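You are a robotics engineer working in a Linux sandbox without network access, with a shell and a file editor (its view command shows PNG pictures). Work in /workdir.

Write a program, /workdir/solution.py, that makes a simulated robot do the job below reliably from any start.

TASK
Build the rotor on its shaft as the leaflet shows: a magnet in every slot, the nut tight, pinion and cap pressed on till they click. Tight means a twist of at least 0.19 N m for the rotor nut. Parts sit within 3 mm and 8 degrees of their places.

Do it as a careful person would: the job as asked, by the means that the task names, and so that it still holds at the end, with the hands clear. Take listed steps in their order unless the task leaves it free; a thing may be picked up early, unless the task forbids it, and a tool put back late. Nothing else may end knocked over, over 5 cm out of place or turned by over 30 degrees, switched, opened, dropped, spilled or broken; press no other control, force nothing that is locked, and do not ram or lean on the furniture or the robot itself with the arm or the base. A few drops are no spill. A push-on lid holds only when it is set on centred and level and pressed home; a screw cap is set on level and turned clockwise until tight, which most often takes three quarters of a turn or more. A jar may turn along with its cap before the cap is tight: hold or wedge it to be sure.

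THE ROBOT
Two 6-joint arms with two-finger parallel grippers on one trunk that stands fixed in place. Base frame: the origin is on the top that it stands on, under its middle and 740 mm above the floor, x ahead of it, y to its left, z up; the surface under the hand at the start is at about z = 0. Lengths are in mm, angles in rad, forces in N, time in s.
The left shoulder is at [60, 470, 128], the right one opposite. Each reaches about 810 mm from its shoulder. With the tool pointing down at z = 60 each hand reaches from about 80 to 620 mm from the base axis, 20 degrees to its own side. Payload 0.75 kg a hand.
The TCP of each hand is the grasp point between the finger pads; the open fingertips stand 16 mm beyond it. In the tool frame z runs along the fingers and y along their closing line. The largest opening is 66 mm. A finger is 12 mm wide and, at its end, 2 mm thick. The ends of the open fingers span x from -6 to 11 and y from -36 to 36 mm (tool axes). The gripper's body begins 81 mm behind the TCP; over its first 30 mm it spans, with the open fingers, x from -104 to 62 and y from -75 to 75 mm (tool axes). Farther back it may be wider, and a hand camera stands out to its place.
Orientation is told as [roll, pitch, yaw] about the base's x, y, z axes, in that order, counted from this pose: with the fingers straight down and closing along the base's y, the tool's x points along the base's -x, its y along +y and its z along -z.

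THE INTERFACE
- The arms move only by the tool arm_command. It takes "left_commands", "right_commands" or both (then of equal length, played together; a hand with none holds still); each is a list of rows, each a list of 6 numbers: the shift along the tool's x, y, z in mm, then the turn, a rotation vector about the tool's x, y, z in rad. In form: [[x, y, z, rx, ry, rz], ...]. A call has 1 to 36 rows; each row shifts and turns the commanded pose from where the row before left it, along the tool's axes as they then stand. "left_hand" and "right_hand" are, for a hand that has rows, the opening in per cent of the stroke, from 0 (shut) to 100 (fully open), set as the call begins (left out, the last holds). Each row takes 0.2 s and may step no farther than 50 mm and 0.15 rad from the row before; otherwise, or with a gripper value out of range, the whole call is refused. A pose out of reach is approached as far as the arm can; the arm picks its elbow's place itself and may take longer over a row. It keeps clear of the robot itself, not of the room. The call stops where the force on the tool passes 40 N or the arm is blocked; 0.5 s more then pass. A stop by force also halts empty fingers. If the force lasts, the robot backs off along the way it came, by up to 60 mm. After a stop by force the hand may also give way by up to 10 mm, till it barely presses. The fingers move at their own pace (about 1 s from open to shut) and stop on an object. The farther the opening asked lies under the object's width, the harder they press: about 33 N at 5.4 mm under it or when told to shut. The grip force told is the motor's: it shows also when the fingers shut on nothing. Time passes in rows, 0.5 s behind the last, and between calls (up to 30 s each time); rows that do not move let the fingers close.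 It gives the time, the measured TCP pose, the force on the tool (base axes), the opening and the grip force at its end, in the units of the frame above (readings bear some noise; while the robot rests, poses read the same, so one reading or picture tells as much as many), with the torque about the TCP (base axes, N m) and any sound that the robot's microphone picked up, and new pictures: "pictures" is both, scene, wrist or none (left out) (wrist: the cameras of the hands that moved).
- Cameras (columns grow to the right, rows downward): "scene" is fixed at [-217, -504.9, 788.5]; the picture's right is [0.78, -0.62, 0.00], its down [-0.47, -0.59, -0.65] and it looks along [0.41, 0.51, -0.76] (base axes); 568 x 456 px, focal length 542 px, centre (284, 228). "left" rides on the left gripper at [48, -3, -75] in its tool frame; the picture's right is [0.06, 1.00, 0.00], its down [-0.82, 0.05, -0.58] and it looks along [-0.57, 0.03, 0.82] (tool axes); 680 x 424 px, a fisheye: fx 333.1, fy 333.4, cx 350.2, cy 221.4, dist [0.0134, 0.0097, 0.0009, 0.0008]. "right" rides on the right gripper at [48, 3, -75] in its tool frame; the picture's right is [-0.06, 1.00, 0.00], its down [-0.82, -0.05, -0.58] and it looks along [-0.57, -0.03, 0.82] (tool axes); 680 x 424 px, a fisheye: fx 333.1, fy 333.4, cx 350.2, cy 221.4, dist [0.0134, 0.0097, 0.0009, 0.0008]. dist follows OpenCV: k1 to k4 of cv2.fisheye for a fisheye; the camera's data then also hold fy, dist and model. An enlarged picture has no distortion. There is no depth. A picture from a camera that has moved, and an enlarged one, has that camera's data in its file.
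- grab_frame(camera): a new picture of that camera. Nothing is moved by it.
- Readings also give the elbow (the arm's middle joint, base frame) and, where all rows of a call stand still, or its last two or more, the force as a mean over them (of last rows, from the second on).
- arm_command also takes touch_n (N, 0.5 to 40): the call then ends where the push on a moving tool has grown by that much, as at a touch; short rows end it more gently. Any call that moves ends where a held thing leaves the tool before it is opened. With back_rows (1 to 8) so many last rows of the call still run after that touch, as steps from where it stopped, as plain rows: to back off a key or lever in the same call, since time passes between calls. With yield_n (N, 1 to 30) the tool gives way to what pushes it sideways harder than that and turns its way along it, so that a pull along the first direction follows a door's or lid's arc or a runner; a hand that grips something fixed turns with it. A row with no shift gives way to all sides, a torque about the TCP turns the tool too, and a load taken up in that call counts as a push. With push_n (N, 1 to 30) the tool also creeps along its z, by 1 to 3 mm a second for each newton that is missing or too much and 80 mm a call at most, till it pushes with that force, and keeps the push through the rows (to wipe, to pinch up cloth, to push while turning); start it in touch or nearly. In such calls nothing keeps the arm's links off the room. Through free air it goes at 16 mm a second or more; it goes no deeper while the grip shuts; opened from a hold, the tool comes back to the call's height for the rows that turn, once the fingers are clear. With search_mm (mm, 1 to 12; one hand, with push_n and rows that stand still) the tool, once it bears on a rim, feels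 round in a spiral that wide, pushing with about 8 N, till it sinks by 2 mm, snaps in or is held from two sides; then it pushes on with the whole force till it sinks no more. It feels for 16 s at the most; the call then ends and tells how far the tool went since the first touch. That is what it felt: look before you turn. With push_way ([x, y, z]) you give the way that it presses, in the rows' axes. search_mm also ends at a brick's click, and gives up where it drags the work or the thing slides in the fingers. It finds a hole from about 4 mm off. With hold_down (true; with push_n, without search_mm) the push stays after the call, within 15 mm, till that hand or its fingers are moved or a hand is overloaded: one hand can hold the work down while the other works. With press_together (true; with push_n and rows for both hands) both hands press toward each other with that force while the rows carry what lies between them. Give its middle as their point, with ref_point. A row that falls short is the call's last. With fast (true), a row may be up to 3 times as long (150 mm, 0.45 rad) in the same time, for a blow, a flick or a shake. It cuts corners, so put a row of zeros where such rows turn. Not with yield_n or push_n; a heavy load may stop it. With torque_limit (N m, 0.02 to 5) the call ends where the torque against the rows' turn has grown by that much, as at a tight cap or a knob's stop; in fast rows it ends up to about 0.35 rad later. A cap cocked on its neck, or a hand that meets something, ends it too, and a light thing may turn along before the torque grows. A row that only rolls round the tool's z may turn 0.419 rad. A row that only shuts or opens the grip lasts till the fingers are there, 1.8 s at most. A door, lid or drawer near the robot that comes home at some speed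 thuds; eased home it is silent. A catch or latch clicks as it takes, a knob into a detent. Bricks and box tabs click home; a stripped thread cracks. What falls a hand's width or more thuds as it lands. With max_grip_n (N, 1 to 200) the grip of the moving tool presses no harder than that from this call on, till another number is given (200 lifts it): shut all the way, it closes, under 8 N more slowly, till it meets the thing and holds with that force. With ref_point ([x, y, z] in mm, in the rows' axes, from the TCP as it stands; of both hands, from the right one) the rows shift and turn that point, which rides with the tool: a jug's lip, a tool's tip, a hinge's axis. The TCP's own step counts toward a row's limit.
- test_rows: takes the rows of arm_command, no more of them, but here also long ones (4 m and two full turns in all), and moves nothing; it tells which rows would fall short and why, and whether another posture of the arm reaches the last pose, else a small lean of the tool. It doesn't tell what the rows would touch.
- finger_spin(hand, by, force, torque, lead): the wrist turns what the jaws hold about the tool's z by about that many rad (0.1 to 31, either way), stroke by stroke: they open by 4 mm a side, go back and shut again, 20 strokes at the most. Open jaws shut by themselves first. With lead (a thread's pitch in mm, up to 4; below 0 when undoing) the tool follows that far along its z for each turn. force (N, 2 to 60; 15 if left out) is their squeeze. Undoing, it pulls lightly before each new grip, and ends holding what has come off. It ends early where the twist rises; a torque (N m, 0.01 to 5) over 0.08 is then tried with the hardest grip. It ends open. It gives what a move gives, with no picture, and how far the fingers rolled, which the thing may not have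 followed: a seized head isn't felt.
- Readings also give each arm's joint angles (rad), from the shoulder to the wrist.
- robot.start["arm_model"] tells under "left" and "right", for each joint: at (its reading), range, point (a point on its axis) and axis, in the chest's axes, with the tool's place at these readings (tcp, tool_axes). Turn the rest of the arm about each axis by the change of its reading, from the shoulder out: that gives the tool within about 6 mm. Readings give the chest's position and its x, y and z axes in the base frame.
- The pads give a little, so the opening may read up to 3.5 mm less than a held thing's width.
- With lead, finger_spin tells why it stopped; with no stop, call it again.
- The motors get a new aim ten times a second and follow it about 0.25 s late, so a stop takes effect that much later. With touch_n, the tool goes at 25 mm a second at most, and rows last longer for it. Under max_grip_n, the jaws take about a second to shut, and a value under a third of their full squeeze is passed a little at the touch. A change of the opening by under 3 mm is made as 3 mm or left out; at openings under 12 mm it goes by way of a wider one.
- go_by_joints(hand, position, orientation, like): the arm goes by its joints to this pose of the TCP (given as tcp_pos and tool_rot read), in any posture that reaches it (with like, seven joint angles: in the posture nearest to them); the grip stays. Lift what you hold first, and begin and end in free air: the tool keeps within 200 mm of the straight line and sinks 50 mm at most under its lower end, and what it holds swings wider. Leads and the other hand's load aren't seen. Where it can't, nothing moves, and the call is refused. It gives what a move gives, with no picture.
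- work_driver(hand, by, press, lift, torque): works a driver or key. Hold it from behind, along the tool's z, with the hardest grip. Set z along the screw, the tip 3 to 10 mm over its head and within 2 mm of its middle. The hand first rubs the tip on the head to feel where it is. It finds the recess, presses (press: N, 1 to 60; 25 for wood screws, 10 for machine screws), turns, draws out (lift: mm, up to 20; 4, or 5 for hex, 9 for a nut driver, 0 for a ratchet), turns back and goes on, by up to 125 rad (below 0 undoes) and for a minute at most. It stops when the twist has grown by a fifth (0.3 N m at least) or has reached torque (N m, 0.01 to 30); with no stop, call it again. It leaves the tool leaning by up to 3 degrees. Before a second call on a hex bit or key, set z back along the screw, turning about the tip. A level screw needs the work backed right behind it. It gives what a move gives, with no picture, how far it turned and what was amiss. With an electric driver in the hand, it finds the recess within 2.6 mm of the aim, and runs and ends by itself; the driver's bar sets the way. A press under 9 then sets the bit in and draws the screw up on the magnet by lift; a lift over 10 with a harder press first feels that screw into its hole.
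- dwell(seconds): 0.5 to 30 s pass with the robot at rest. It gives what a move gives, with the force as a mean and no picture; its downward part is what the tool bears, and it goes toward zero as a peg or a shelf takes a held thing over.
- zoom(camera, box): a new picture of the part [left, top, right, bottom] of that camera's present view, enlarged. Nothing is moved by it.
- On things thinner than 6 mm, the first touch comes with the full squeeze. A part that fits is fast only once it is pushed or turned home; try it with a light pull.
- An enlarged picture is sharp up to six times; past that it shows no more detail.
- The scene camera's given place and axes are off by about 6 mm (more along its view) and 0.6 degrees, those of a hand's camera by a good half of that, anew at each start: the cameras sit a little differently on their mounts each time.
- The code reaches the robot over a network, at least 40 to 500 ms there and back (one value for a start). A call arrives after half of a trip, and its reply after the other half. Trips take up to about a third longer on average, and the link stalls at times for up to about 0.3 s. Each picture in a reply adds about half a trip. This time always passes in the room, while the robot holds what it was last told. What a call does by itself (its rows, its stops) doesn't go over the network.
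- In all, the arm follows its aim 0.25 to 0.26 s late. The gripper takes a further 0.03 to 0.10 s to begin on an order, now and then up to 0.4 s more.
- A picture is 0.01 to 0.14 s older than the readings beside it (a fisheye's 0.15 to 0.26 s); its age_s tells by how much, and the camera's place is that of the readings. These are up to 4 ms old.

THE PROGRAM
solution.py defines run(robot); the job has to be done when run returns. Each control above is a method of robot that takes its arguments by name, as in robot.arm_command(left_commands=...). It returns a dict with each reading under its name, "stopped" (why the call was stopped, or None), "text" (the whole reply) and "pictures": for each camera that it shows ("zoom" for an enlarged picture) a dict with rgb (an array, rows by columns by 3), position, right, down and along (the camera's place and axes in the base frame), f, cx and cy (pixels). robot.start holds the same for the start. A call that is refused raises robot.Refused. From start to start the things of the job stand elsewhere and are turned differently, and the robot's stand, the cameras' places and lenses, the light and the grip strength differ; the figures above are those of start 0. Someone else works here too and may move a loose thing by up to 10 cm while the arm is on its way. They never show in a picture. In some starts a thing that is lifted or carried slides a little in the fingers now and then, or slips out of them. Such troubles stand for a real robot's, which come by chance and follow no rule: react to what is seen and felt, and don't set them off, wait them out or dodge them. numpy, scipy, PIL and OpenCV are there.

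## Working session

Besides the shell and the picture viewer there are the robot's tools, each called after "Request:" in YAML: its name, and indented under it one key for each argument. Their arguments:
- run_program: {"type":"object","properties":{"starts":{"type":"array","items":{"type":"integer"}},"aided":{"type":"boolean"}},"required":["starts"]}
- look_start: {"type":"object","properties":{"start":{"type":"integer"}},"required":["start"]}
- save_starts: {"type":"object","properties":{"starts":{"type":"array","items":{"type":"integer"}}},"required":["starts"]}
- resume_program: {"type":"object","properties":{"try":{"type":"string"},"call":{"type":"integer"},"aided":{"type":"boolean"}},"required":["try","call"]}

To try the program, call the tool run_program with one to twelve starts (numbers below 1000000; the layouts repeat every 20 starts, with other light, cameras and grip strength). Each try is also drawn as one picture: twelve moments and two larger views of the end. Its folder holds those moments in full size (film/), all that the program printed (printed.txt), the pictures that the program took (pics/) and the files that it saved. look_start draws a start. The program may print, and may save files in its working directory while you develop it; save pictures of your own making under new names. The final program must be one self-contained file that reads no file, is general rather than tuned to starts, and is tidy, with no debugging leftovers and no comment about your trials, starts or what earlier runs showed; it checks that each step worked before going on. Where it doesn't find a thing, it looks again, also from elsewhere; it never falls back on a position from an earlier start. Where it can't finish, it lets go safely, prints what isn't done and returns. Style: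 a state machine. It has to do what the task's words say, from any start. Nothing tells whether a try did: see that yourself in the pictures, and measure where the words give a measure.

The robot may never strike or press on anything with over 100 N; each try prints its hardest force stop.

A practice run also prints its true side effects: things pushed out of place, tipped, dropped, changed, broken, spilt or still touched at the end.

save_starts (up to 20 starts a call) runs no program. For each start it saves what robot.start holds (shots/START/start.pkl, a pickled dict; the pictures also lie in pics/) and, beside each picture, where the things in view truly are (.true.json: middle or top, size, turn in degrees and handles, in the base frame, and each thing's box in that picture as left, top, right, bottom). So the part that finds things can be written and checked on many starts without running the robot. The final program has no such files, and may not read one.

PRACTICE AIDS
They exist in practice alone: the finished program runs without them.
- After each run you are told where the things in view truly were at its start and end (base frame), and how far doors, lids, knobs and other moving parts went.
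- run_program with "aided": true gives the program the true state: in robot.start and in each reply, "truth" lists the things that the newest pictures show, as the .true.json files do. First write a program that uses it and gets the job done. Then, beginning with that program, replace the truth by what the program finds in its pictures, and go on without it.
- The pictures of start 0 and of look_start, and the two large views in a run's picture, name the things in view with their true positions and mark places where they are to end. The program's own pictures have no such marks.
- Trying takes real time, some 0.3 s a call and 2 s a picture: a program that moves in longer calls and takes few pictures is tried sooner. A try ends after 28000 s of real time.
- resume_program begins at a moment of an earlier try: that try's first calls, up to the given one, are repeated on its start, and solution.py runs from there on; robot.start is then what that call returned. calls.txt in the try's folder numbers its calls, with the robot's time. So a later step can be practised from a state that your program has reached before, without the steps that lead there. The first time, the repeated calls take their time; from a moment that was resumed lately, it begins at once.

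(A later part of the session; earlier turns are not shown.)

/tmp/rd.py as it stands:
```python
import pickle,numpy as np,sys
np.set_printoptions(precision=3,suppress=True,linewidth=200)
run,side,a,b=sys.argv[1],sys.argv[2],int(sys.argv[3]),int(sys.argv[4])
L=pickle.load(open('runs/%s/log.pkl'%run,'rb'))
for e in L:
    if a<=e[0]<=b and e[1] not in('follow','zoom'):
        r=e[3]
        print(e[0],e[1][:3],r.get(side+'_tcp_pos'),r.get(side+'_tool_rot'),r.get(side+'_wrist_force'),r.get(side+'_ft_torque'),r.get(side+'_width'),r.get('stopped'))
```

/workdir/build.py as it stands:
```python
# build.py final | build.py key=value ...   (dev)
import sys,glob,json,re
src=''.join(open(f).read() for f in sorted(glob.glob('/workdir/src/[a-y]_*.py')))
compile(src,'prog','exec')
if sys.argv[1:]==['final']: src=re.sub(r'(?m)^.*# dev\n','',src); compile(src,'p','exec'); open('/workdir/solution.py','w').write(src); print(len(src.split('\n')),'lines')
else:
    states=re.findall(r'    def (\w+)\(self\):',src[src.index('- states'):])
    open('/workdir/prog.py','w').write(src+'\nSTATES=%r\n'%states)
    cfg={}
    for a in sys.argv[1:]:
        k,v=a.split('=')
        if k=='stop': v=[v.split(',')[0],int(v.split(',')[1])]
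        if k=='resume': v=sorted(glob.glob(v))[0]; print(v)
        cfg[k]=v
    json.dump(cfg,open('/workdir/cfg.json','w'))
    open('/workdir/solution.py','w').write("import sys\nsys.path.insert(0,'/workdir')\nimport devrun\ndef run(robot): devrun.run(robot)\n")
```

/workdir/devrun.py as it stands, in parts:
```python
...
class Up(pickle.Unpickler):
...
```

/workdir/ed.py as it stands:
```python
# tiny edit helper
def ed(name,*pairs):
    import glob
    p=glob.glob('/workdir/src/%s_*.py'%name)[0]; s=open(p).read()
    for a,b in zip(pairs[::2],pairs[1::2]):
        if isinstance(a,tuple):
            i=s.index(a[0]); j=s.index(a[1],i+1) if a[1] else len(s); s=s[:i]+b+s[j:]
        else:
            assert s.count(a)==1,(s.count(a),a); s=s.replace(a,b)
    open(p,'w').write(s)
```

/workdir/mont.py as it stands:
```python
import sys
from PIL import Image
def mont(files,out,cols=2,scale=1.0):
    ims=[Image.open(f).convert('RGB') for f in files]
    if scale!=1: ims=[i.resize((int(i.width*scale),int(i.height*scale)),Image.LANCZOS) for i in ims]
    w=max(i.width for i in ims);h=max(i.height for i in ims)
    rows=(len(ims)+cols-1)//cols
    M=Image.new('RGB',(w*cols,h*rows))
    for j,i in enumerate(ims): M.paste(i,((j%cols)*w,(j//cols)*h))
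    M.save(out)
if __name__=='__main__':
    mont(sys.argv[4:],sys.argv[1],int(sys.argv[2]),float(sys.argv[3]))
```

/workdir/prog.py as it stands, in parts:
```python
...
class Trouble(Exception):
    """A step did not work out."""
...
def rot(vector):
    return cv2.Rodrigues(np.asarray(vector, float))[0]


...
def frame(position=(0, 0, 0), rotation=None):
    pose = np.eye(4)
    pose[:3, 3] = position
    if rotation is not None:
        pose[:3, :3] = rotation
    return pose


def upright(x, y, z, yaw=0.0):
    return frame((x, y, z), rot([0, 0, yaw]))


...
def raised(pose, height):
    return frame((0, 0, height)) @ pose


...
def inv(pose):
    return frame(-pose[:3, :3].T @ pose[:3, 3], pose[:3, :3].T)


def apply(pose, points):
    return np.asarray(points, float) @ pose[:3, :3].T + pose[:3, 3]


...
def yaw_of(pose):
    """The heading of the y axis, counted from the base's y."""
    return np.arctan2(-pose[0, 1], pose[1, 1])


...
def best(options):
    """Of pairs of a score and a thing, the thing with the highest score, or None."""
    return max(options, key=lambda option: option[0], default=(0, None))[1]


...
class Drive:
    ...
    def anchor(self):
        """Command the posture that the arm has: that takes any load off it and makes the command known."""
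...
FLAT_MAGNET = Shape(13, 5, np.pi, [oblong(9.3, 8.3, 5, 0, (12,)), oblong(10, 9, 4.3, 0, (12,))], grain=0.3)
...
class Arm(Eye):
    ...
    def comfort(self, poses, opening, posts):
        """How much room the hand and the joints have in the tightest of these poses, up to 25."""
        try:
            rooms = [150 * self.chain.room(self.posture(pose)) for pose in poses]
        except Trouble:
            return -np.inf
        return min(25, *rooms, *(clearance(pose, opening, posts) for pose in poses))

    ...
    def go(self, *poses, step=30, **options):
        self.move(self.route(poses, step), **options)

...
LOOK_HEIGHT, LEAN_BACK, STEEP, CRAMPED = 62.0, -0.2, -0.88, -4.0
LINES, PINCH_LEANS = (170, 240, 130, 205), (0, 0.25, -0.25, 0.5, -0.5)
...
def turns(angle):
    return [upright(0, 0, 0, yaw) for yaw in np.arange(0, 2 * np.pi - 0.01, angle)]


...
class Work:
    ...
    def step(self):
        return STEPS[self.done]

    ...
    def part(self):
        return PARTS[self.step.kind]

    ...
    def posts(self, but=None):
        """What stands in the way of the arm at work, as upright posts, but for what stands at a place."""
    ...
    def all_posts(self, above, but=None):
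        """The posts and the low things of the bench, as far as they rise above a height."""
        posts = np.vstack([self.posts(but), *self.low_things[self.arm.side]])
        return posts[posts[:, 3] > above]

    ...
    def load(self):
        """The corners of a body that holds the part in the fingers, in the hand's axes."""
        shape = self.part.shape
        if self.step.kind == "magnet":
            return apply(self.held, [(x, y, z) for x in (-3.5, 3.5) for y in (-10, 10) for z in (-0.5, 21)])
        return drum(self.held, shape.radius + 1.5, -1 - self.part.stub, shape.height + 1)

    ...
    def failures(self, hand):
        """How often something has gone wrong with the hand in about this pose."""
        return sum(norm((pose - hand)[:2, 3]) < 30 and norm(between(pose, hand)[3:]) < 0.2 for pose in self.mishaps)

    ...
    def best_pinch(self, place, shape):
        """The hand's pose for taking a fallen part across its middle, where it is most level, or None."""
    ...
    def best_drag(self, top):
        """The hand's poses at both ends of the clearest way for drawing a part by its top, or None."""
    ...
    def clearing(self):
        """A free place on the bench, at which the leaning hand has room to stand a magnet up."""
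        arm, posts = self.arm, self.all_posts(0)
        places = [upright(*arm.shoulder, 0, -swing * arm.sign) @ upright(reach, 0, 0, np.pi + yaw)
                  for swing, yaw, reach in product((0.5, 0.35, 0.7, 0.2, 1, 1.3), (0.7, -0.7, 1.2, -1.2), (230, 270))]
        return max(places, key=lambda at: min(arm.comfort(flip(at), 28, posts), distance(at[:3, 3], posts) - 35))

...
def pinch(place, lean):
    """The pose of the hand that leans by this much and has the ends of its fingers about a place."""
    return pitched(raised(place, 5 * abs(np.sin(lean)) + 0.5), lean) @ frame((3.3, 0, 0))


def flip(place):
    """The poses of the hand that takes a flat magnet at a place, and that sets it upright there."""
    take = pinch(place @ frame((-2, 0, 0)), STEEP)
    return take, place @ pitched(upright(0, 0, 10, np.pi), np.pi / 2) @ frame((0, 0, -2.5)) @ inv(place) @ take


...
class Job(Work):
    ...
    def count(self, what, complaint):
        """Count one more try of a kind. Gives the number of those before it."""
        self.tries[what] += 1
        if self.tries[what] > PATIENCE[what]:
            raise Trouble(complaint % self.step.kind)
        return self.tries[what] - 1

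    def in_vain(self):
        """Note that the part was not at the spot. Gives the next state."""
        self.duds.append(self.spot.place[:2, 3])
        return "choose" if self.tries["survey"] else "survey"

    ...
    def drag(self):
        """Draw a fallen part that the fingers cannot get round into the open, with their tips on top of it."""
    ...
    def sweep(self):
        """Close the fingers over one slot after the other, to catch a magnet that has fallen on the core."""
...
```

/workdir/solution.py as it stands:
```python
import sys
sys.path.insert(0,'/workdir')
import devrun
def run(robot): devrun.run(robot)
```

Request:
resume_program:
  try: "053_start133"
  call: 527

```text
start 133: the program ran to its end; ended at 1181 s after 36 calls; force stops 0; side effects: none; picture: runs/054_start133/film.png
truly, at the start (base frame, mm): brass end ring middle [99.0, 15.0, 4.0], turned -171.0 degrees; brass end ring middle [54.0, 104.0, 4.0], turned 154.0 degrees; slotted rotor core middle [199.0, 91.0, 10.0], turned 134.0 degrees; slotted rotor core middle [198.0, 213.0, 10.0], turned -169.0 degrees; rotor magnet middle [3.0, -152.0, 16.0], turned -65.0 degrees; rotor magnet middle [17.0, -185.0, 16.0], turned -65.0 degrees; rotor magnet middle [32.0, -218.0, 16.0], turned -65.0 degrees; rotor magnet middle [47.0, -250.0, 16.0], turned -65.0 degrees; rotor magnet middle [62.0, -283.0, 16.0], turned -65.0 degrees; rotor magnet middle [77.0, -316.0, 16.0], turned -65.0 degrees; rotor magnet middle [63.0, -125.0, 16.0], turned -65.0 degrees; rotor magnet middle [78.0, -157.0, 16.0], turned -65.0 degrees; rotor magnet middle [92.0, -190.0, 16.0], turned -65.0 degrees; rotor magnet middle [107.0, -223.0, 16.0], turned -65.0 degrees; rotor magnet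 middle [122.0, -256.0, 16.0], turned -65.0 degrees; rotor magnet middle [137.0, -288.0, 16.0], turned -65.0 degrees
truly, at the end (base frame, mm): brass end ring middle [99.0, 15.0, 4.0], turned -171.0 degrees; brass end ring middle [200.0, -60.0, 50.0], turned -180.0 degrees; slotted rotor core middle [200.0, -60.0, 64.0], turned 179.0 degrees; slotted rotor core middle [200.0, -60.0, 84.0], turned 178.0 degrees; rotor magnet middle [239.0, -126.0, 9.0], turned 150.0 degrees; rotor magnet middle [218.0, -51.0, 84.0], turned 28.0 degrees; rotor magnet middle [217.0, -71.0, 84.0], turned -33.0 degrees; rotor magnet middle [199.0, -81.0, 84.0], turned -92.0 degrees; pinion bearing middle [300.0, 197.0, 5.0], turned -67.0 degrees; rotor nut middle [267.0, 12.0, 5.0], turned -93.0 degrees; sun pinion middle [247.0, -168.0, 30.0], turned -112.0 degrees; retaining cap middle [285.0, -255.0, 8.0], turned -57.0 degrees; rotor shaft middle [200.0, -60.0, 63.0], turned 180.0 degrees; pinion block middle [247.0, -168.0, 10.0], turned -112.0 degrees; leaflet middle [438.0, -66.0, 133.0], turned -98.0 degrees; magnet comb middle [70.0, -220.0, 6.0], turned -65.0 degrees
```

```bash
cd /workdir && cut -c1-150 runs/054_start133/out.txt | head -40; ls runs/054_start133/pics | grep png | tail -14 | tr '\n' ' '; python3 mont.py /tmp/a.png 5 0.45 $(ls runs/054_start133/pics/*zoom.png | tail -10)
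```

```text
 529 1121.9   see 001 r bench r13 q0.92 v1.00 s1 hand[ 0.  0.  0. -0. -0. -0.] own[  0.6   0.1  -5.5 -14.   35.6 796.8]
 529 1121.9 found [ 240.1 -121.4    0.5]
 531 1127.1   see 002 r bench r13 q0.81 v1.00 s0 hand[ 0.  0.  0. -0.  0. -0.] own[ -0.1   1.1  -1.    5.1 -10.4   4.3]
 531 1127.1 closer [ 240.  -120.2   -0.5]
 533 1131.9 at [ 239.2 -116.2    7.4] [ 240.2 -116.9    7.1] [ 209.  -134.9    7.1]
 534 1133.6 pressed [ 240.7 -116.2    6.9]
 536 1135.8 drag [ 238.9 -118.     7.2]
 538 1138.2 drag [ 224.2 -129.8    2.3]
 540 1140.2 drag [ 216.5 -135.1    2.1]
 545 1147.2   see 003 r bench r13 q0.92 v1.00 s1 hand[ 0.  0.  0.  0. -0. -0.] own[  1.    1.   -5.1 -11.   35.8 792. ]
 545 1147.2 found [ 240.5 -120.5    0.9]
 547 1149.7   see 004 r bench r13 q0.92 v1.00 s1 hand[ 0.  0.  0.  0.  0. -0.] own[  1.2   0.9  -5.1 -12.   35.6 792. ]
 547 1149.7 found [ 240.7 -120.6    0.9]
 549 1157.5   see 005 r bench r13 q0.75 v1.00 s1 hand[ 0.  0.  0. -0.  0. -0.] own[ -1.    0.7  -2.   30.2 -35.1  -2. ]
 549 1157.5 closer [ 239.7 -119.9   -1.1]
 551 1162.5 at [ 237.3 -119.3    7.1] [ 236.7 -119.7    6.4] [ 272.7 -119.7    6.4]
 552 1164.2 pressed [ 237.4 -119.1    6.8]
 554 1166.4 drag [ 237.8 -119.2    6.8]
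 556 1168.6 drag [ 263.5 -125.6    2. ]
 558 1170.6 drag [ 263.6 -125.5    2.3]
 563 1180.5   see 006 r bench r13 q0.34 v1.00 s1 FAIL
 563 1180.5   see 007 r bench r10 q0.86 v1.00 s0 hand[ 0.  0.  0. -0. -0.  0.] own[   8.4   -9.2   -3.2   10.8   -5.7 -519.5]
 563 1180.5 found [ 247.9 -130.7    2.8]
589_zoom.png 591_zoom.png 595_zoom.png 597_zoom.png 599_zoom.png 601_zoom.png 606_zoom.png 608_zoom.png 610_zoom.png 614_zoom.png 616_zoom.png 618_zoom.png 620_zoom.png 624_zoom.png 
```

View /tmp/a.png

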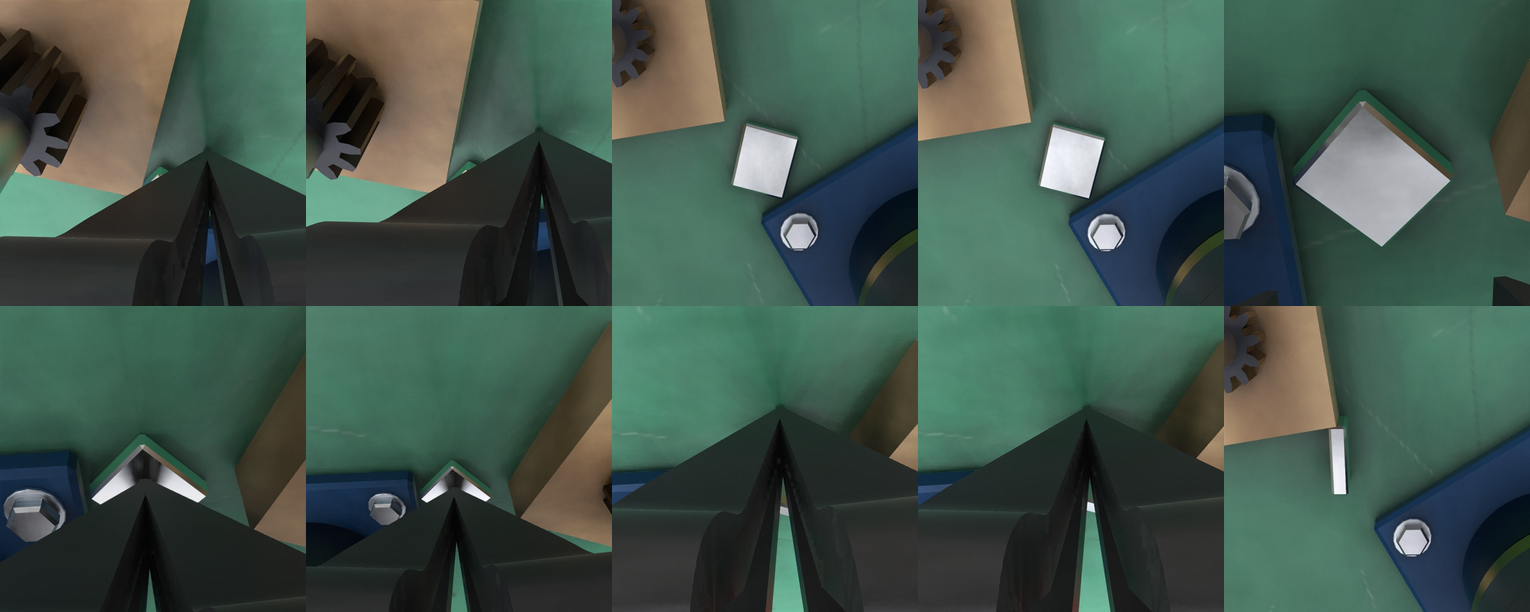

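```bash
cd /workdir && python3 - <<'E'
from ed import ed
ed('h',('    def best_drag(','    def clearing('),'',
'''LINES, PINCH_LEANS = (170, 240, 130, 205), (0, 0.25, -0.25, 0.5, -0.5)
''','''LINES = (170, 240, 130, 205)
''',
('        for turn, lean in product(turns(np.pi / 2 if shape is FLAT','        return best(options)'),
'''        angle, asides = (np.pi / 2, (0, 4, -4)) if shape is FLAT_MAGNET else (part.turn, (0,))
        for turn, aside, lean in product(turns(angle), asides, (0, 0.25, -0.25, 0.5, -0.5)):
            hand = pinch(upright(*middle, yaw_of(place @ turn)) @ frame((aside, 0, 0)), lean)
            room = arm.comfort([hand, raised(hand, 30)], part.opening, posts)
            if room > 2 * CRAMPED:
                room -= 8 * abs(lean) + 0.2 * abs(aside) + 40 * abs((place @ turn)[2, 1]) + 15 * self.failures(hand)
                options.append((room, hand))
''',
'''        return max(places, key=lambda at: min(arm.comfort(flip(at), 28, posts), distance(at[:3, 3], posts) - 35))''',
'''        return max(places, key=lambda place: min(arm.comfort(flip(place), 28, posts),
                                                 np.hypot(*(posts[:, :2] - place[:2, 3]).T).min() - 45))''',
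('def distance(','def pinch('),'')
ed('i','''"drag": 6''','''"pinch": 8''',
'''        if found is None:
            return self.in_vain()
        place, shape = found
        hand = self.best_pinch(place, shape)
        if self.tries.pop("boxed in", False) or hand is None:
            self.place = place @ upright(0, 0, shape.level)
            return "drag"
''','''        hand = found and self.best_pinch(*found)
        if hand is None:
            return self.in_vain()
        place, shape = found
''',
'''            self.tries["boxed in"] = True
            raise Trouble("the fingers missed the fallen %s" % self.step.kind)
''','''            self.count("pinch", "the fingers miss the fallen %s")
            self.mishaps.append(hand)
            arm.anchor()
            arm.go(raised(arm.hand(), 30), step=8, free=False)
            return "fetch"
''',
('    def drag(','    def sweep('),'')
E
python3 build.py stop=choose,15 resume='runs/052_start133/ck/0447_fetch*'
```

```text
runs/052_start133/ck/0447_fetch_14.pkl
```

Request:
resume_program:
  try: "052_start133"
  call: 447

```text
start 133: the program ran to its end; ended at 1130 s after 80 calls; force stops 0; side effects: none; picture: runs/055_start133/film.png
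truly, at the start (base frame, mm): brass end ring middle [99.0, 15.0, 4.0], turned -171.0 degrees; brass end ring middle [54.0, 104.0, 4.0], turned 154.0 degrees; slotted rotor core middle [199.0, 91.0, 10.0], turned 134.0 degrees; slotted rotor core middle [198.0, 213.0, 10.0], turned -169.0 degrees; rotor magnet middle [3.0, -152.0, 16.0], turned -65.0 degrees; rotor magnet middle [17.0, -185.0, 16.0], turned -65.0 degrees; rotor magnet middle [32.0, -218.0, 16.0], turned -65.0 degrees; rotor magnet middle [47.0, -250.0, 16.0], turned -65.0 degrees; rotor magnet middle [62.0, -283.0, 16.0], turned -65.0 degrees; rotor magnet middle [77.0, -316.0, 16.0], turned -65.0 degrees; rotor magnet middle [63.0, -125.0, 16.0], turned -65.0 degrees; rotor magnet middle [78.0, -157.0, 16.0], turned -65.0 degrees; rotor magnet middle [92.0, -190.0, 16.0], turned -65.0 degrees; rotor magnet middle [107.0, -223.0, 16.0], turned -65.0 degrees; rotor magnet middle [122.0, -256.0, 16.0], turned -65.0 degrees; rotor magnet middle [137.0, -288.0, 16.0], turned -65.0 degrees
truly, at the end (base frame, mm): brass end ring middle [99.0, 15.0, 4.0], turned -171.0 degrees; brass end ring middle [200.0, -60.0, 50.0], turned -180.0 degrees; slotted rotor core middle [200.0, -60.0, 64.0], turned 179.0 degrees; slotted rotor core middle [200.0, -60.0, 84.0], turned 178.0 degrees; rotor magnet middle [234.0, -115.0, 3.0], turned -148.0 degrees; pinion bearing middle [300.0, 197.0, 5.0], turned -67.0 degrees; rotor nut middle [267.0, 12.0, 5.0], turned -93.0 degrees; sun pinion middle [248.0, -168.0, 30.0], turned -114.0 degrees; retaining cap middle [285.0, -255.0, 8.0], turned -57.0 degrees; pinion block middle [248.0, -168.0, 10.0], turned -112.0 degrees; magnet comb middle [70.0, -220.0, 6.0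], turned -65.0 degrees; rotor shaft middle [200.0, -60.0, 63.0], turned 180.0 degrees; leaflet middle [438.0, -66.0, 133.0], turned -98.0 degrees
Not done (the fingers miss the fallen magnet): magnet, ring, nut, pinion, bearing, cap
```

```bash
cd /workdir && grep -v "FAIL" runs/055_start133/out.txt | cut -c1-150 | sed -E 's/hand\[[^]]*\]//' | head -40; python3 /tmp/rd.py 055_start133 right 449 500 | awk '$0 ~ / (2[0-9]|3[0-9])\.[0-9]\] \[/' | cut -c1-120 | head -24; python3 mont.py /tmp/a.png 6 0.36 $(ls runs/055_start133/pics/*zoom.png | tail -18)
```

```text
 447    0.0 FETCH 14 magnet
 449  931.0   see 019 r bench r13 q0.99 v1.00 s0  own[   1.4    0.9   -0.8 -133.7 -212.7  728.6]
 451  942.8   see 020 r bench r13 q0.86 v1.00 s0  own[-0.4  1.2 -1.5 -5.3  6.6 -3.9]
 455  950.9 FETCH 14 magnet
 457  954.9   see 021 r bench r13 q1.00 v1.00 s2  own[  0.3  -0.4  -6.5   8.2  27.  736.2]
 460  966.1   see 022 r bench r13 q0.99 v1.00 s1  own[  0.3  -0.1  -0.6 -26.6 -48.7  -1.6]
 464  974.2 FETCH 14 magnet
 467  983.7   see 023 r bench r13 q1.00 v1.00 s1  own[  0.3  -0.3  -6.7   7.5  29.3 736.4]
 469  989.2   see 024 r bench r13 q1.00 v1.00 s0  own[ -0.9   1.3  -0.2  15.4 -24.3  -3.4]
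 473  997.2 FETCH 14 magnet
 475 1001.3   see 025 r bench r13 q1.00 v1.00 s1  own[  0.4  -0.6  -6.3   7.7  30.  736.7]
 477 1006.4   see 026 r bench r13 q0.98 v1.00 s0  own[ -0.5   1.   -0.6   8.  -25.3  -2. ]
 481 1014.6 FETCH 14 magnet
 483 1018.5   see 027 r bench r13 q1.00 v1.00 s1  own[  0.3  -0.7  -6.7   7.4  30.9 737.2]
 486 1029.7   see 028 r bench r13 q1.00 v1.00 s1  own[  0.2   0.2  -0.5 -24.6 -51.3  -2.4]
 490 1037.9 FETCH 14 magnet
 493 1047.3   see 029 r bench r13 q1.00 v1.00 s1  own[  0.3  -0.3  -6.6   6.4  32.2 737.1]
 495 1052.8   see 030 r bench r13 q0.99 v1.00 s0  own[ -0.4   1.2  -0.1  16.7 -25.7  -3.3]
 499 1060.8 FETCH 14 magnet
 501 1064.9   see 031 r bench r13 q0.99 v1.00 s1  own[  0.4  -0.4  -6.3   6.6  33.2 737.7]
 503 1070.0   see 032 r bench r13 q0.99 v1.00 s0  own[ -0.4   0.9  -0.7   7.3 -28.9  -3.3]
 507 1078.2 FETCH 14 magnet
 509 1082.1   see 033 r bench r13 q1.00 v1.00 s1  own[  0.3  -0.4  -6.5   6.1  32.7 736.9]
 512 1093.5   see 034 r bench r13 q0.99 v1.00 s1  own[  0.2   0.3  -0.2 -25.3 -51.3  -3.2]
 516 1101.7 FETCH 14 magnet
 519 1111.2   see 035 r bench r13 q1.00 v1.00 s1  own[  0.2  -0.5  -6.4   8.   32.9 737.3]
 521 1116.7   see 036 r bench r13 q0.99 v1.00 s0  own[ -0.5   1.4  -0.3  16.  -26.8  -3.4]
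 523 1121.2 TROUBLE the fingers miss the fallen magnet
 523 1121.2 GIVE_UP 14 magnet
 525 1123.4 FINISH 14 magnet
452 arm [236.0, -118.1, 25.7] [0.026, -0.276, 2.316] [-3.5, -6.1, -0.8] [0.19, -0.13, -0.12] 27.7 None
453 arm [236.2, -117.1, 26.2] [0.023, -0.278, 2.316] [-0.6, -0.7, 3.4] [-0.23, 0.08, 0.07] 14.5 None
454 go_ [236.3, -117.0, 26.4] [0.023, -0.278, 2.316] [-0.2, -0.4, -0.7] [0.08, -0.14, -0.03] 14.2 None
461 arm [238.3, -120.9, 24.3] [-0.017, 0.281, -0.843] [-1.0, -5.1, 13.1] [-0.05, 0.21, 0.03] 26.4 None
462 arm [238.6, -119.3, 24.2] [-0.009, 0.281, -0.84] [0.8, -1.4, 4.3] [-0.14, 0.16, 0.05] 13.5 None
463 go_ [238.9, -119.8, 23.9] [-0.008, 0.276, -0.838] [1.7, 0.6, 0.3] [-0.07, 0.18, 0.04] 13.5 None
470 arm [236.7, -114.6, 28.6] [0.015, -0.543, 2.293] [-3.6, -3.2, 6.6] [-0.37, 0.03, 0.04] 28.4 None
471 arm [237.6, -113.5, 28.0] [0.005, -0.536, 2.299] [-0.1, 0.4, 3.7] [-0.17, 0.15, 0.05] 13.2 None
472 go_ [237.5, -113.6, 27.9] [0.005, -0.536, 2.297] [1.5, 1.9, -0.9] [-0.02, 0.03, -0.07] 13.2 None
478 arm [234.0, -116.4, 25.9] [0.019, -0.279, 2.297] [-3.7, -6.2, 7.9] [0.16, -0.3, -0.1] 27.1 None
479 arm [235.3, -115.8, 25.6] [0.012, -0.279, 2.297] [-0.5, -2.9, 3.1] [-0.13, 0.23, 0.04] 12.9 None
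480 go_ [235.0, -115.7, 25.5] [0.012, -0.279, 2.3] [1.5, 2.5, 0.1] [-0.14, 0.1, 0.09] 12.9 None
487 arm [238.3, -120.9, 24.6] [-0.017, 0.281, -0.838] [-6.2, -8.7, 10.9] [0.27, -0.19, -0.03] 26.7 None
488 arm [240.5, -119.2, 23.5] [-0.005, 0.281, -0.841] [-0.8, -2.8, 6.1] [0.08, 0.01, -0.06] 12.5 None
489 go_ [240.6, -119.1, 23.5] [-0.005, 0.281, -0.839] [2.5, 2.3, 0.4] [-0.18, 0.05, 0.03] 12.5 None
496 arm [236.4, -115.4, 28.2] [0.011, -0.541, 2.299] [-3.1, -5.8, 11.4] [-0.54, -0.15, -0.06] 26.7 None
497 arm [237.0, -114.4, 28.3] [0.005, -0.543, 2.299] [-1.7, -1.7, 6.7] [-0.39, 0.03, 0.07] 12.9 None
498 go_ [237.0, -114.3, 28.3] [0.005, -0.543, 2.297] [0.8, 2.1, -0.5] [-0.1, -0.03, -0.07] 12.9 None
```

View /tmp/a.png

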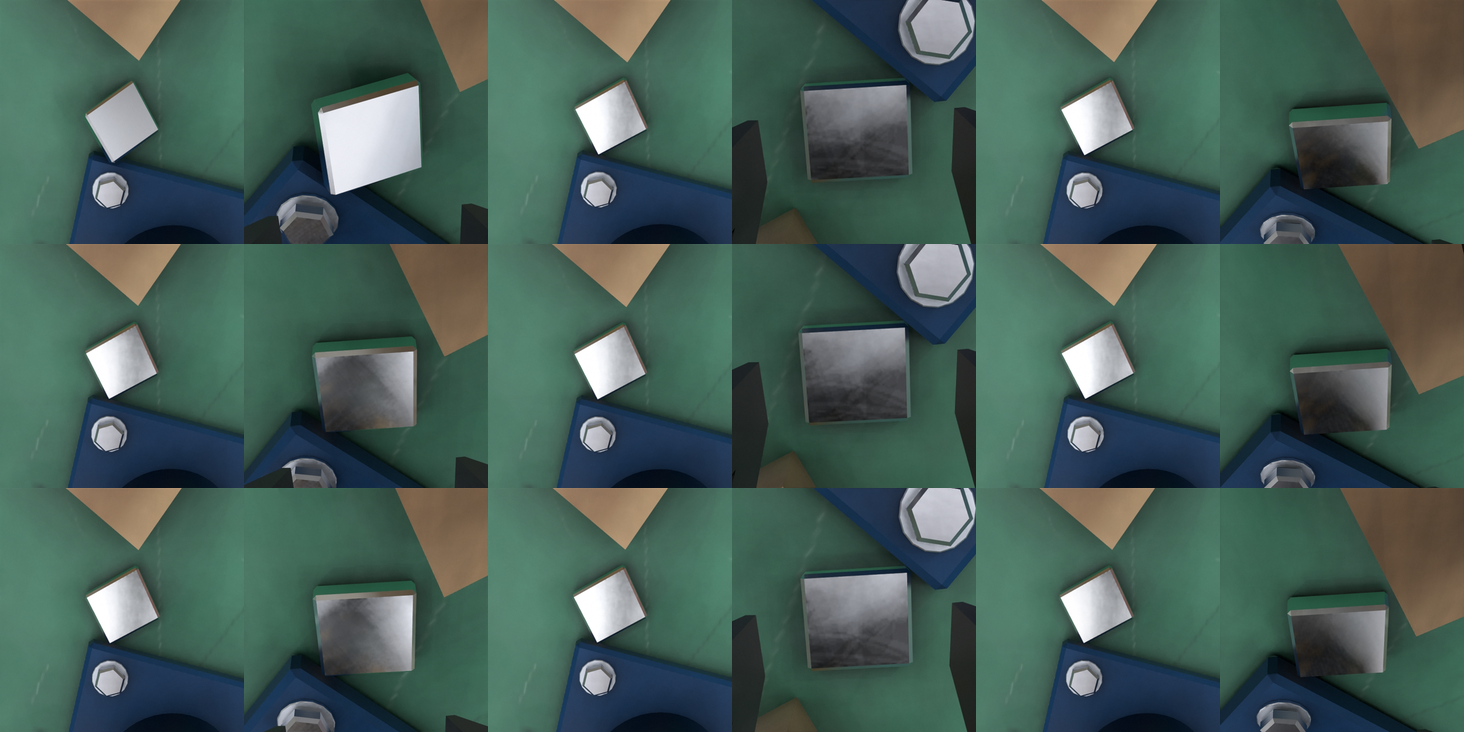

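```bash
cd /workdir && ls runs/055_start133/ck | head -5; python3 - <<'E'
import pickle,numpy as np,glob
import devrun, prog as P
from prog import *
np.set_printoptions(precision=1,suppress=True,linewidth=200)
devrun.R=None
_,job=devrun.Up(open(glob.glob('runs/055_start133/ck/0473_fetch*')[0],'rb')).load()
d=pickle.load(open(glob.glob('runs/055_start133/m/*_025.pkl')[0],'rb'))
place=d['r']; print(place[:3,3],yaw_of(place),job.arm.fixture[:2,3],yaw_of(job.arm.fixture))
arm=job.arm
middle=apply(place,[0,0,2.5])-[0,0,2.5]
posts=job.all_posts(middle[2]+2,middle[:2])
near=posts[np.hypot(*(posts[:,:2]-middle[:2]).T)<32]
loc=(near[:,:2]-middle[:2])@rot([0,0,yaw_of(place)])[:2,:2]
print(np.c_[loc,near[:,3]].round().astype(int).tolist())
for k,turn in enumerate(turns(np.pi/2)):
  for lean in (0,.25,-.25,.5,-.5):
    print(k,lean,np.array([arm.comfort([pinch(upright(*middle,yaw_of(place@turn))@frame((a,0,0)),lean)],28,posts) for a in (-8,-4,0,4,8)]))
for h in job.mishaps[-3:]: print((inv(place)@h)[:3,3],yaw_of(inv(place)@h))
E
```

```text
0447_fetch_14.pkl
0455_fetch_14.pkl
0464_fetch_14.pkl
0473_fetch_14.pkl
0481_fetch_14.pkl
[ 242.9 -119.1   -0.3] 0.7365315520994058 [210.2 -63.4] 3.1316766770244104
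[[-3, 28, 6], [2, 24, 6], [6, 29, 6], [23, 21, 6], [-22, -19, 20], [-17, -23, 20], [-13, -27, 20], [-13, -19, 20], [-9, -23, 20]]
0 0 [-11.9 -11.9 -11.9 -11.9 -11.9]
0 0.25 [-16.1 -15.1 -14.1 -13.1 -12.1]
0 -0.25 [-10.3 -11.6 -11.9 -11.9 -11.9]
0 0.5 [-18.4 -16.2 -14.  -11.9 -11.9]
0 -0.5 [ -9.   -9.   -9.   -9.5 -11.3]
1 0 [-10. -10. -10. -10. -10.]
1 0.25 [-19.8 -20.  -20.  -20.  -20. ]
1 -0.25 [-4.8 -2.7 -2.7 -0.5  2.2]
1 0.5 [-28. -28. -28. -28. -28.]
1 -0.5 [-7.9 -5.  -5.  -3.8 -2.6]
2 0 [-11.9 -11.9 -11.9 -11.9 -11.8]
2 0.25 [-11.9 -11.8 -10.8 -10.  -10. ]
2 -0.25 [-12.1 -13.1 -14.1 -15.1 -16.1]
2 0.5 [-9. -9. -9. -9. -9.]
2 -0.5 [-11.9 -11.9 -14.  -16.2 -18.4]
3 0 [-10.   -9.8  -9.8  -9.8  -9.8]
3 0.25 [-5.3 -5.7 -8.  -8.  -8. ]
3 -0.25 [-25.7 -25.7 -25.7 -25.7 -25.7]
3 0.5 [ -8.   -8.   -8.  -10.2 -10.5]
3 -0.5 [-28. -28. -28. -28. -28.]
[1.  4.7 6.3] 1.5981883375410242
[0.2 0.7 0.1] -1.5708780354703422
[0.2 8.7 3.7] 1.5709435055534795
```

```bash
cd /workdir && sed -n '1,47p;70,102p' src/c_shapes.py; grep -n "blue" src/*.py
```

```text
# ---------------------------------------------------------------- the parts' edges
# An edge point is a row: its place, its direction, the side that is known to be the brighter one, and
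# the side from which alone it shows (+1 left, -1 right, 0 either). Outlines have their inside on the left.

def arc(radius, z, bright=0, centre=(0, 0), count=None):
    count = count or int(np.clip(radius * 4, 20, 72))
    angle = 2 * np.pi * (np.arange(count) + 0.5) / count
    c, s, one = np.cos(angle), np.sin(angle), np.ones(count)
    return np.c_[centre[0] + radius * c, centre[1] + radius * s, z * one, -s, c, 0 * one, bright * one, 0 * one]


def stroke(a, b, bright=0, count=8):
    a, b = np.array(a, float), np.array(b, float)
    t = 0.1 + 0.8 * (np.arange(count) + 0.5) / count
    return np.c_[a + t[:, None] * (b - a), np.tile(np.r_[(b - a) / norm(b - a), bright, 0], (count, 1))]


def outline(corners, z, bright=0, counts=(8,), closed=True):
    ends = list(zip(corners, [*corners[1:], corners[0]]))[:None if closed else -1]
    return np.vstack([stroke((*a, z), (*b, z), bright, counts[i % len(counts)]) for i, (a, b) in enumerate(ends)])


def oblong(half_x, half_y, z, bright=0, counts=(8,)):
    corners = [(half_x, -half_y), (half_x, half_y), (-half_x, half_y), (-half_x, -half_y)]
    return outline(corners, z, bright, counts)


def moved(pose, edges):
    return np.c_[apply(pose, edges[:, :3]), edges[:, 3:6] @ pose[:3, :3].T, edges[:, 6:]]


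def seen_from(side, edges):
    return np.c_[edges[:, :7], np.full(len(edges), side)]


def around(edges, count, first=0.0):
    return np.vstack([moved(upright(0, 0, 0, first + 2 * np.pi * i / count), edges) for i in range(count)])


def keyed_bore(z, bright=-1):
    bore = arc(8.3, z, bright)
    keyway = outline([(7.93, -2.45), (11.05, -2.45), (11.05, 2.45), (7.93, 2.45)], z, bright, (6,), closed=False)
    return np.vstack([bore[bore[:, 0] < 7.7], keyway])


            nearest = -(points[:, :2] * ray[:, :2]).sum(1) / (ray[:, :2] ** 2).sum(1)
            t = np.clip(nearest, enter, np.maximum(enter, leave))
            hidden |= (leave > enter) & (np.hypot(*(points[:, :2] + t[:, None] * ray[:, :2]).T) < radius)
        return edges[~hidden]

    def within(self, posts, edges=()):
        """The same shape among more things that hide it, and with their edges."""
        return Shape(self.radius, self.height, self.period, [self.face], [self.edges[len(self.face):], *edges],
                     [*self.posts, *posts], self.grain)


COLLAR, STACK_TOP, SHAFT_TOP = 46.0, 102.0, 114.6
SLOT_RADIUS, SLOT_ANGLES = 21.0, np.radians(30 + 60 * np.arange(6))
GEAR_HEIGHT, JOURNAL_TOP = 14.0, 32.0

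HEXAGON = [(13.86 * np.cos(a), 13.86 * np.sin(a)) for a in np.radians(60 * np.arange(6))]
PLATE = [seen_from(1, oblong(42, 42, 6.4, counts=(20,))), seen_from(-1, oblong(42, 42, 1.4, counts=(20,))),
         around(arc(6.35, 8.9, 1, (32, 32)), 4)]
SHAFT_END = [arc(7, SHAFT_TOP, count=40), arc(4.2, SHAFT_TOP, -1, count=32)]
KEY = np.vstack([stroke((10, y, 50), (10, y, 98), count=10) for y in (-1, 1)])
SLOTS = around(moved(frame((SLOT_RADIUS, 0, 0)), oblong(2.95, 9.45, 20, -1, (8, 3))), 6, SLOT_ANGLES[0])
TEETH = around(outline([(8.2, -1.35), (10.5, -0.7), (10.5, 0.7), (8.2, 1.35)], GEAR_HEIGHT, 0, (2,), False), 12)

FIXTURE = Shape(59, SHAFT_TOP, np.pi / 2, PLATE, [arc(26, 39.9), arc(15.5, COLLAR, 1), *SHAFT_END],
                [(25.9, 0, 39.9), (15.4, 40, COLLAR), (9, COLLAR, 102), (8.1, 102, SHAFT_TOP - 1)])
STACK = Shape(28, STACK_TOP, 0, [arc(28, STACK_TOP)])
RING = Shape(28, 8, 2 * np.pi, [arc(28, 8), keyed_bore(8, 0)])
CORE = Shape(28, 20, 2 * np.pi, [arc(28, 20), keyed_bore(20), SLOTS])
NUT = Shape(14, 10.2, np.pi / 3, [outline(HEXAGON, 9.2), arc(8.23, 9.2, -1)], [arc(9.25, 10.2), arc(11, 10.2)])
BEARING = Shape(15, 9, 0, [arc(radius, 8.3) for radius in (14.92, 12.22, 7.8, 5.11)],
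                [*(arc(radius, 9) for radius in (14.24, 12.89, 7.13, 5.79)), seen_from(-1, arc(14.92, 0.65))],
                grain=0.3)
CAP = Shape(8.5, 15, 0, [arc(8.5, 13.5), arc(7, 15)])
src/f_bench.py:11:    "fixture": [("blue", 30, 40)],
src/f_bench.py:27:    blue = (b > 1.1 * g) & (b > 1.5 * r)
src/f_bench.py:28:    grey = ~(green | red | warm | blue)
src/f_bench.py:30:            "blue": blue, "grey": grey, "pale": grey & (b > 90) & (g > 110), "dim": r < 170, "dull": r < 110}
src/h_work.py:37:LOW_THINGS = {"blue": 6.4, "red": 12.0, "warm": 20.0}  # the heights of the fixture's plate, the tray and the block
```

```bash
cd /workdir && python3 - <<'E'
from ed import ed
ed('h','''LOW_THINGS = {"blue": 6.4, "red": 12.0, "warm": 20.0}  # the heights of the fixture's plate, the tray and the block
''','''LOW_THINGS = {"red": 12.0, "warm": 20.0}  # the heights of the tray and the block
PLATE_POSTS = np.array([*((x, y, 3, 6.4) for x, y in product(np.linspace(-39.5, 39.5, 16), repeat=2)),
                        *((x, y, 6.4, 14) for x, y in product((-32, 32), repeat=2))])
''',
'''        posts = np.vstack([self.posts(but), *self.low_things[self.arm.side]])
''','''        plate = np.c_[apply(self.arm.fixture, PLATE_POSTS[:, :3] * [1, 1, 0])[:, :2], PLATE_POSTS[:, 2:]]
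        posts = np.vstack([self.posts(but), plate, *self.low_things[self.arm.side]])
''','(0, 4, -4)','(0, 3, -3, 6, -6)')
E
python3 build.py stop=choose,15 resume='runs/052_start133/ck/0447_fetch*'; python3 - <<'E'
import pickle,numpy as np,glob,time
import devrun, prog as P
from prog import *
np.set_printoptions(precision=1,suppress=True,linewidth=200)
devrun.R=None
_,job=devrun.Up(open(glob.glob('runs/055_start133/ck/0473_fetch*')[0],'rb')).load()
job.low_things['right']=[p for p in job.low_things['right'] if p[3]>7]
d=pickle.load(open(glob.glob('runs/055_start133/m/*_025.pkl')[0],'rb'))
place=d['r']
arm=job.arm
middle=apply(place,[0,0,2.5])-[0,0,2.5]
posts=job.all_posts(middle[2]+2,middle[:2])
for k,turn in enumerate(turns(np.pi/2)):
  for lean in (0,.25,-.25,.5,-.5):
    r=np.array([arm.comfort([pinch(upright(*middle,yaw_of(place@turn))@frame((a,0,0)),lean)],28,posts) for a in (-6,-3,0,3,6)])
    if r.max()>-9: print(k,lean,r)
job.mishaps=[]
t=time.time();h=job.best_pinch(place,FLAT_MAGNET); print((inv(place)@h)[:3,3],yaw_of(inv(place)@h),time.time()-t)
E
```

```text
runs/052_start133/ck/0447_fetch_14.pkl
0 -0.5 [ -9.   -9.   -9.   -9.  -10.5]
1 -0.25 [-2.7 -2.7 -2.8 -3.  -3. ]
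1 -0.5 [-5.6 -5.  -5.  -4.9 -3. ]
2 0.5 [-9. -9. -9. -9. -9.]
3 0.25 [-5.4 -6.7 -8.  -8.  -8. ]
3 0.5 [ -8.   -8.   -8.   -9.1 -10.5]
[-0.   3.2  2.5] 1.5712305415653733 0.2650423049926758
```

Request:
resume_program:
  try: "052_start133"
  call: 447

```text
start 133: the program ran to its end; ended at 1154 s after 91 calls; force stops 0; side effects: none; picture: runs/056_start133/film.png
truly, at the start (base frame, mm): brass end ring middle [99.0, 15.0, 4.0], turned -171.0 degrees; brass end ring middle [54.0, 104.0, 4.0], turned 154.0 degrees; slotted rotor core middle [199.0, 91.0, 10.0], turned 134.0 degrees; slotted rotor core middle [198.0, 213.0, 10.0], turned -169.0 degrees; rotor magnet middle [3.0, -152.0, 16.0], turned -65.0 degrees; rotor magnet middle [17.0, -185.0, 16.0], turned -65.0 degrees; rotor magnet middle [32.0, -218.0, 16.0], turned -65.0 degrees; rotor magnet middle [47.0, -250.0, 16.0], turned -65.0 degrees; rotor magnet middle [62.0, -283.0, 16.0], turned -65.0 degrees; rotor magnet middle [77.0, -316.0, 16.0], turned -65.0 degrees; rotor magnet middle [63.0, -125.0, 16.0], turned -65.0 degrees; rotor magnet middle [78.0, -157.0, 16.0], turned -65.0 degrees; rotor magnet middle [92.0, -190.0, 16.0], turned -65.0 degrees; rotor magnet middle [107.0, -223.0, 16.0], turned -65.0 degrees; rotor magnet middle [122.0, -256.0, 16.0], turned -65.0 degrees; rotor magnet middle [137.0, -288.0, 16.0], turned -65.0 degrees
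truly, at the end (base frame, mm): brass end ring middle [99.0, 15.0, 4.0], turned -171.0 degrees; brass end ring middle [200.0, -60.0, 50.0], turned -180.0 degrees; slotted rotor core middle [200.0, -60.0, 64.0], turned 180.0 degrees; slotted rotor core middle [199.0, -60.0, 84.0], turned -179.0 degrees; rotor magnet middle [181.0, -49.0, 84.0], turned 151.0 degrees; rotor magnet middle [200.0, -38.0, 84.0], turned -89.0 degrees; rotor magnet middle [218.0, -49.0, 84.0], turned 30.0 degrees; rotor magnet middle [217.0, -70.0, 84.0], turned -30.0 degrees; rotor magnet middle [199.0, -80.0, 84.0], turned -90.0 degrees; rotor magnet middle [181.0, -70.0, 84.0], turned -150.0 degrees; pinion bearing middle [300.0, 197.0, 5.0], turned -67.0 degrees; rotor nut middle [267.0, 12.0, 5.0], turned -93.0 degrees; sun pinion middle [250.0, -144.0, 10.0], turned -14.0 degrees; retaining cap middle [285.0, -255.0, 8.0], turned -57.0 degrees; rotor shaft middle [200.0, -60.0, 63.0], turned 180.0 degrees; pinion block middle [298.0, -185.0, 10.0], turned -11.0 degrees
Not done (the magnet is not on its seat): ring, nut, pinion, bearing, cap
```

```bash
cd /workdir && grep -v "FAIL\| see " runs/056_start133/out.txt | cut -c1-100 | tr '\n' ';' | sed -E 's/ +/ /g; s/14 magnet//g'; echo; python3 /tmp/rd.py 056_start133 right 449 475 | cut -c1-120 | head -24; python3 mont.py /tmp/a.png 6 0.36 $(ls runs/056_start133/pics/*zoom.png | awk -F/ '{split($NF,a,"_"); if (a[1]+0>440) print}' | head -18)
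```

```text
 447 0.0 FETCH ; 455 951.4 FETCH ; 464 974.8 FETCH ; 473 998.1 FETCH ; 481 1019.2 FETCH ; 494 1057.8 RIGHT ; 506 1094.6 RIGHT ; 508 1100.2 FIND ; 510 1106.2 PICK ; 518 1119.8 CARRY ; 520 1126.3 ENTER ; 534 1148.9 = miss [-0.26 0.19]; 534 1148.9 = sunk 7.98; 534 1148.9 LOWER ; 536 1151.7 = short 10.517; 536 1151.7 INSPECT ; 538 1153.6 = check [ 0.21 -0.17 -0.01 0. 0.01 0. ]; 538 1153.6 stop;
450 arm [237.4, -118.6, 56.1] [0.024, -0.276, 2.323] [0.4, 0.4, -2.0] [0.08, 0.0, -0.02] 27.7 None
452 arm [236.1, -118.5, 25.7] [0.026, -0.278, 2.318] [-4.4, -7.2, -1.2] [0.1, -0.22, -0.06] 27.7 None
453 arm [236.3, -117.3, 26.3] [0.024, -0.281, 2.318] [-0.6, -0.7, 3.3] [-0.22, 0.07, 0.07] 14.5 None
454 go_ [236.3, -117.2, 26.4] [0.024, -0.281, 2.318] [0.0, -0.3, -0.7] [0.07, -0.12, -0.03] 14.2 None
455 arm [235.8, -117.6, 57.5] [0.024, -0.283, 2.319] [2.9, 4.9, 0.9] [-0.21, 0.15, 0.1] 12.9 None
456 arm [233.6, -119.3, 151.5] [0.038, -0.011, 1.897] [2.9, 6.0, 2.3] [-0.22, 0.08, 0.01] 65.7 None
458 arm [189.5, -152.4, 149.9] [0.002, 0.042, 0.112] [4.6, 10.0, 2.1] [-0.09, 0.11, -0.01] 27.7 None
459 arm [235.4, -118.6, 49.7] [-0.028, 0.281, -0.885] [1.5, 1.8, -0.5] [-0.12, 0.21, 0.04] 27.7 None
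461 arm [236.9, -119.5, 24.7] [-0.019, 0.283, -0.885] [2.5, -2.4, 14.5] [-0.12, 0.18, -0.02] 26.4 None
462 arm [237.7, -117.7, 24.2] [-0.009, 0.283, -0.883] [0.5, 0.4, 3.6] [-0.14, 0.15, 0.04] 13.5 None
463 go_ [237.8, -118.5, 24.0] [-0.01, 0.279, -0.883] [1.8, 0.9, 0.7] [-0.14, 0.21, 0.08] 13.2 None
464 arm [238.2, -118.7, 54.2] [-0.01, 0.279, -0.88] [0.5, 1.1, -0.2] [-0.19, 0.04, 0.06] 13.5 None
465 arm [236.0, -120.6, 150.5] [0.143, 0.087, 0.36] [-5.6, -10.2, -3.7] [0.22, -0.07, -0.06] 66.0 None
466 arm [234.9, -120.4, 149.4] [0.04, -0.01, 1.897] [1.9, 5.2, 2.6] [-0.22, 0.01, 0.03] 66.0 None
468 arm [237.1, -119.0, 51.9] [0.025, -0.532, 2.257] [0.8, 1.2, -1.4] [-0.03, 0.23, 0.09] 28.1 None
470 arm [237.7, -114.6, 26.9] [0.015, -0.538, 2.248] [-0.3, 0.2, 4.4] [-0.21, -0.16, -0.14] 28.1 None
471 arm [237.7, -114.2, 27.8] [0.012, -0.541, 2.255] [0.1, 1.1, 3.1] [-0.07, 0.16, 0.04] 13.5 None
472 go_ [237.6, -114.2, 27.8] [0.012, -0.541, 2.255] [0.7, 1.2, -1.5] [0.02, 0.05, -0.05] 13.2 None
473 arm [238.2, -113.4, 59.2] [0.005, -0.537, 2.258] [5.2, 3.9, 1.4] [-0.13, 0.24, 0.1] 13.2 None
474 arm [233.9, -118.8, 149.9] [0.038, -0.01, 1.894] [4.1, 7.7, 2.8] [-0.17, 0.17, -0.02] 65.7 None
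```

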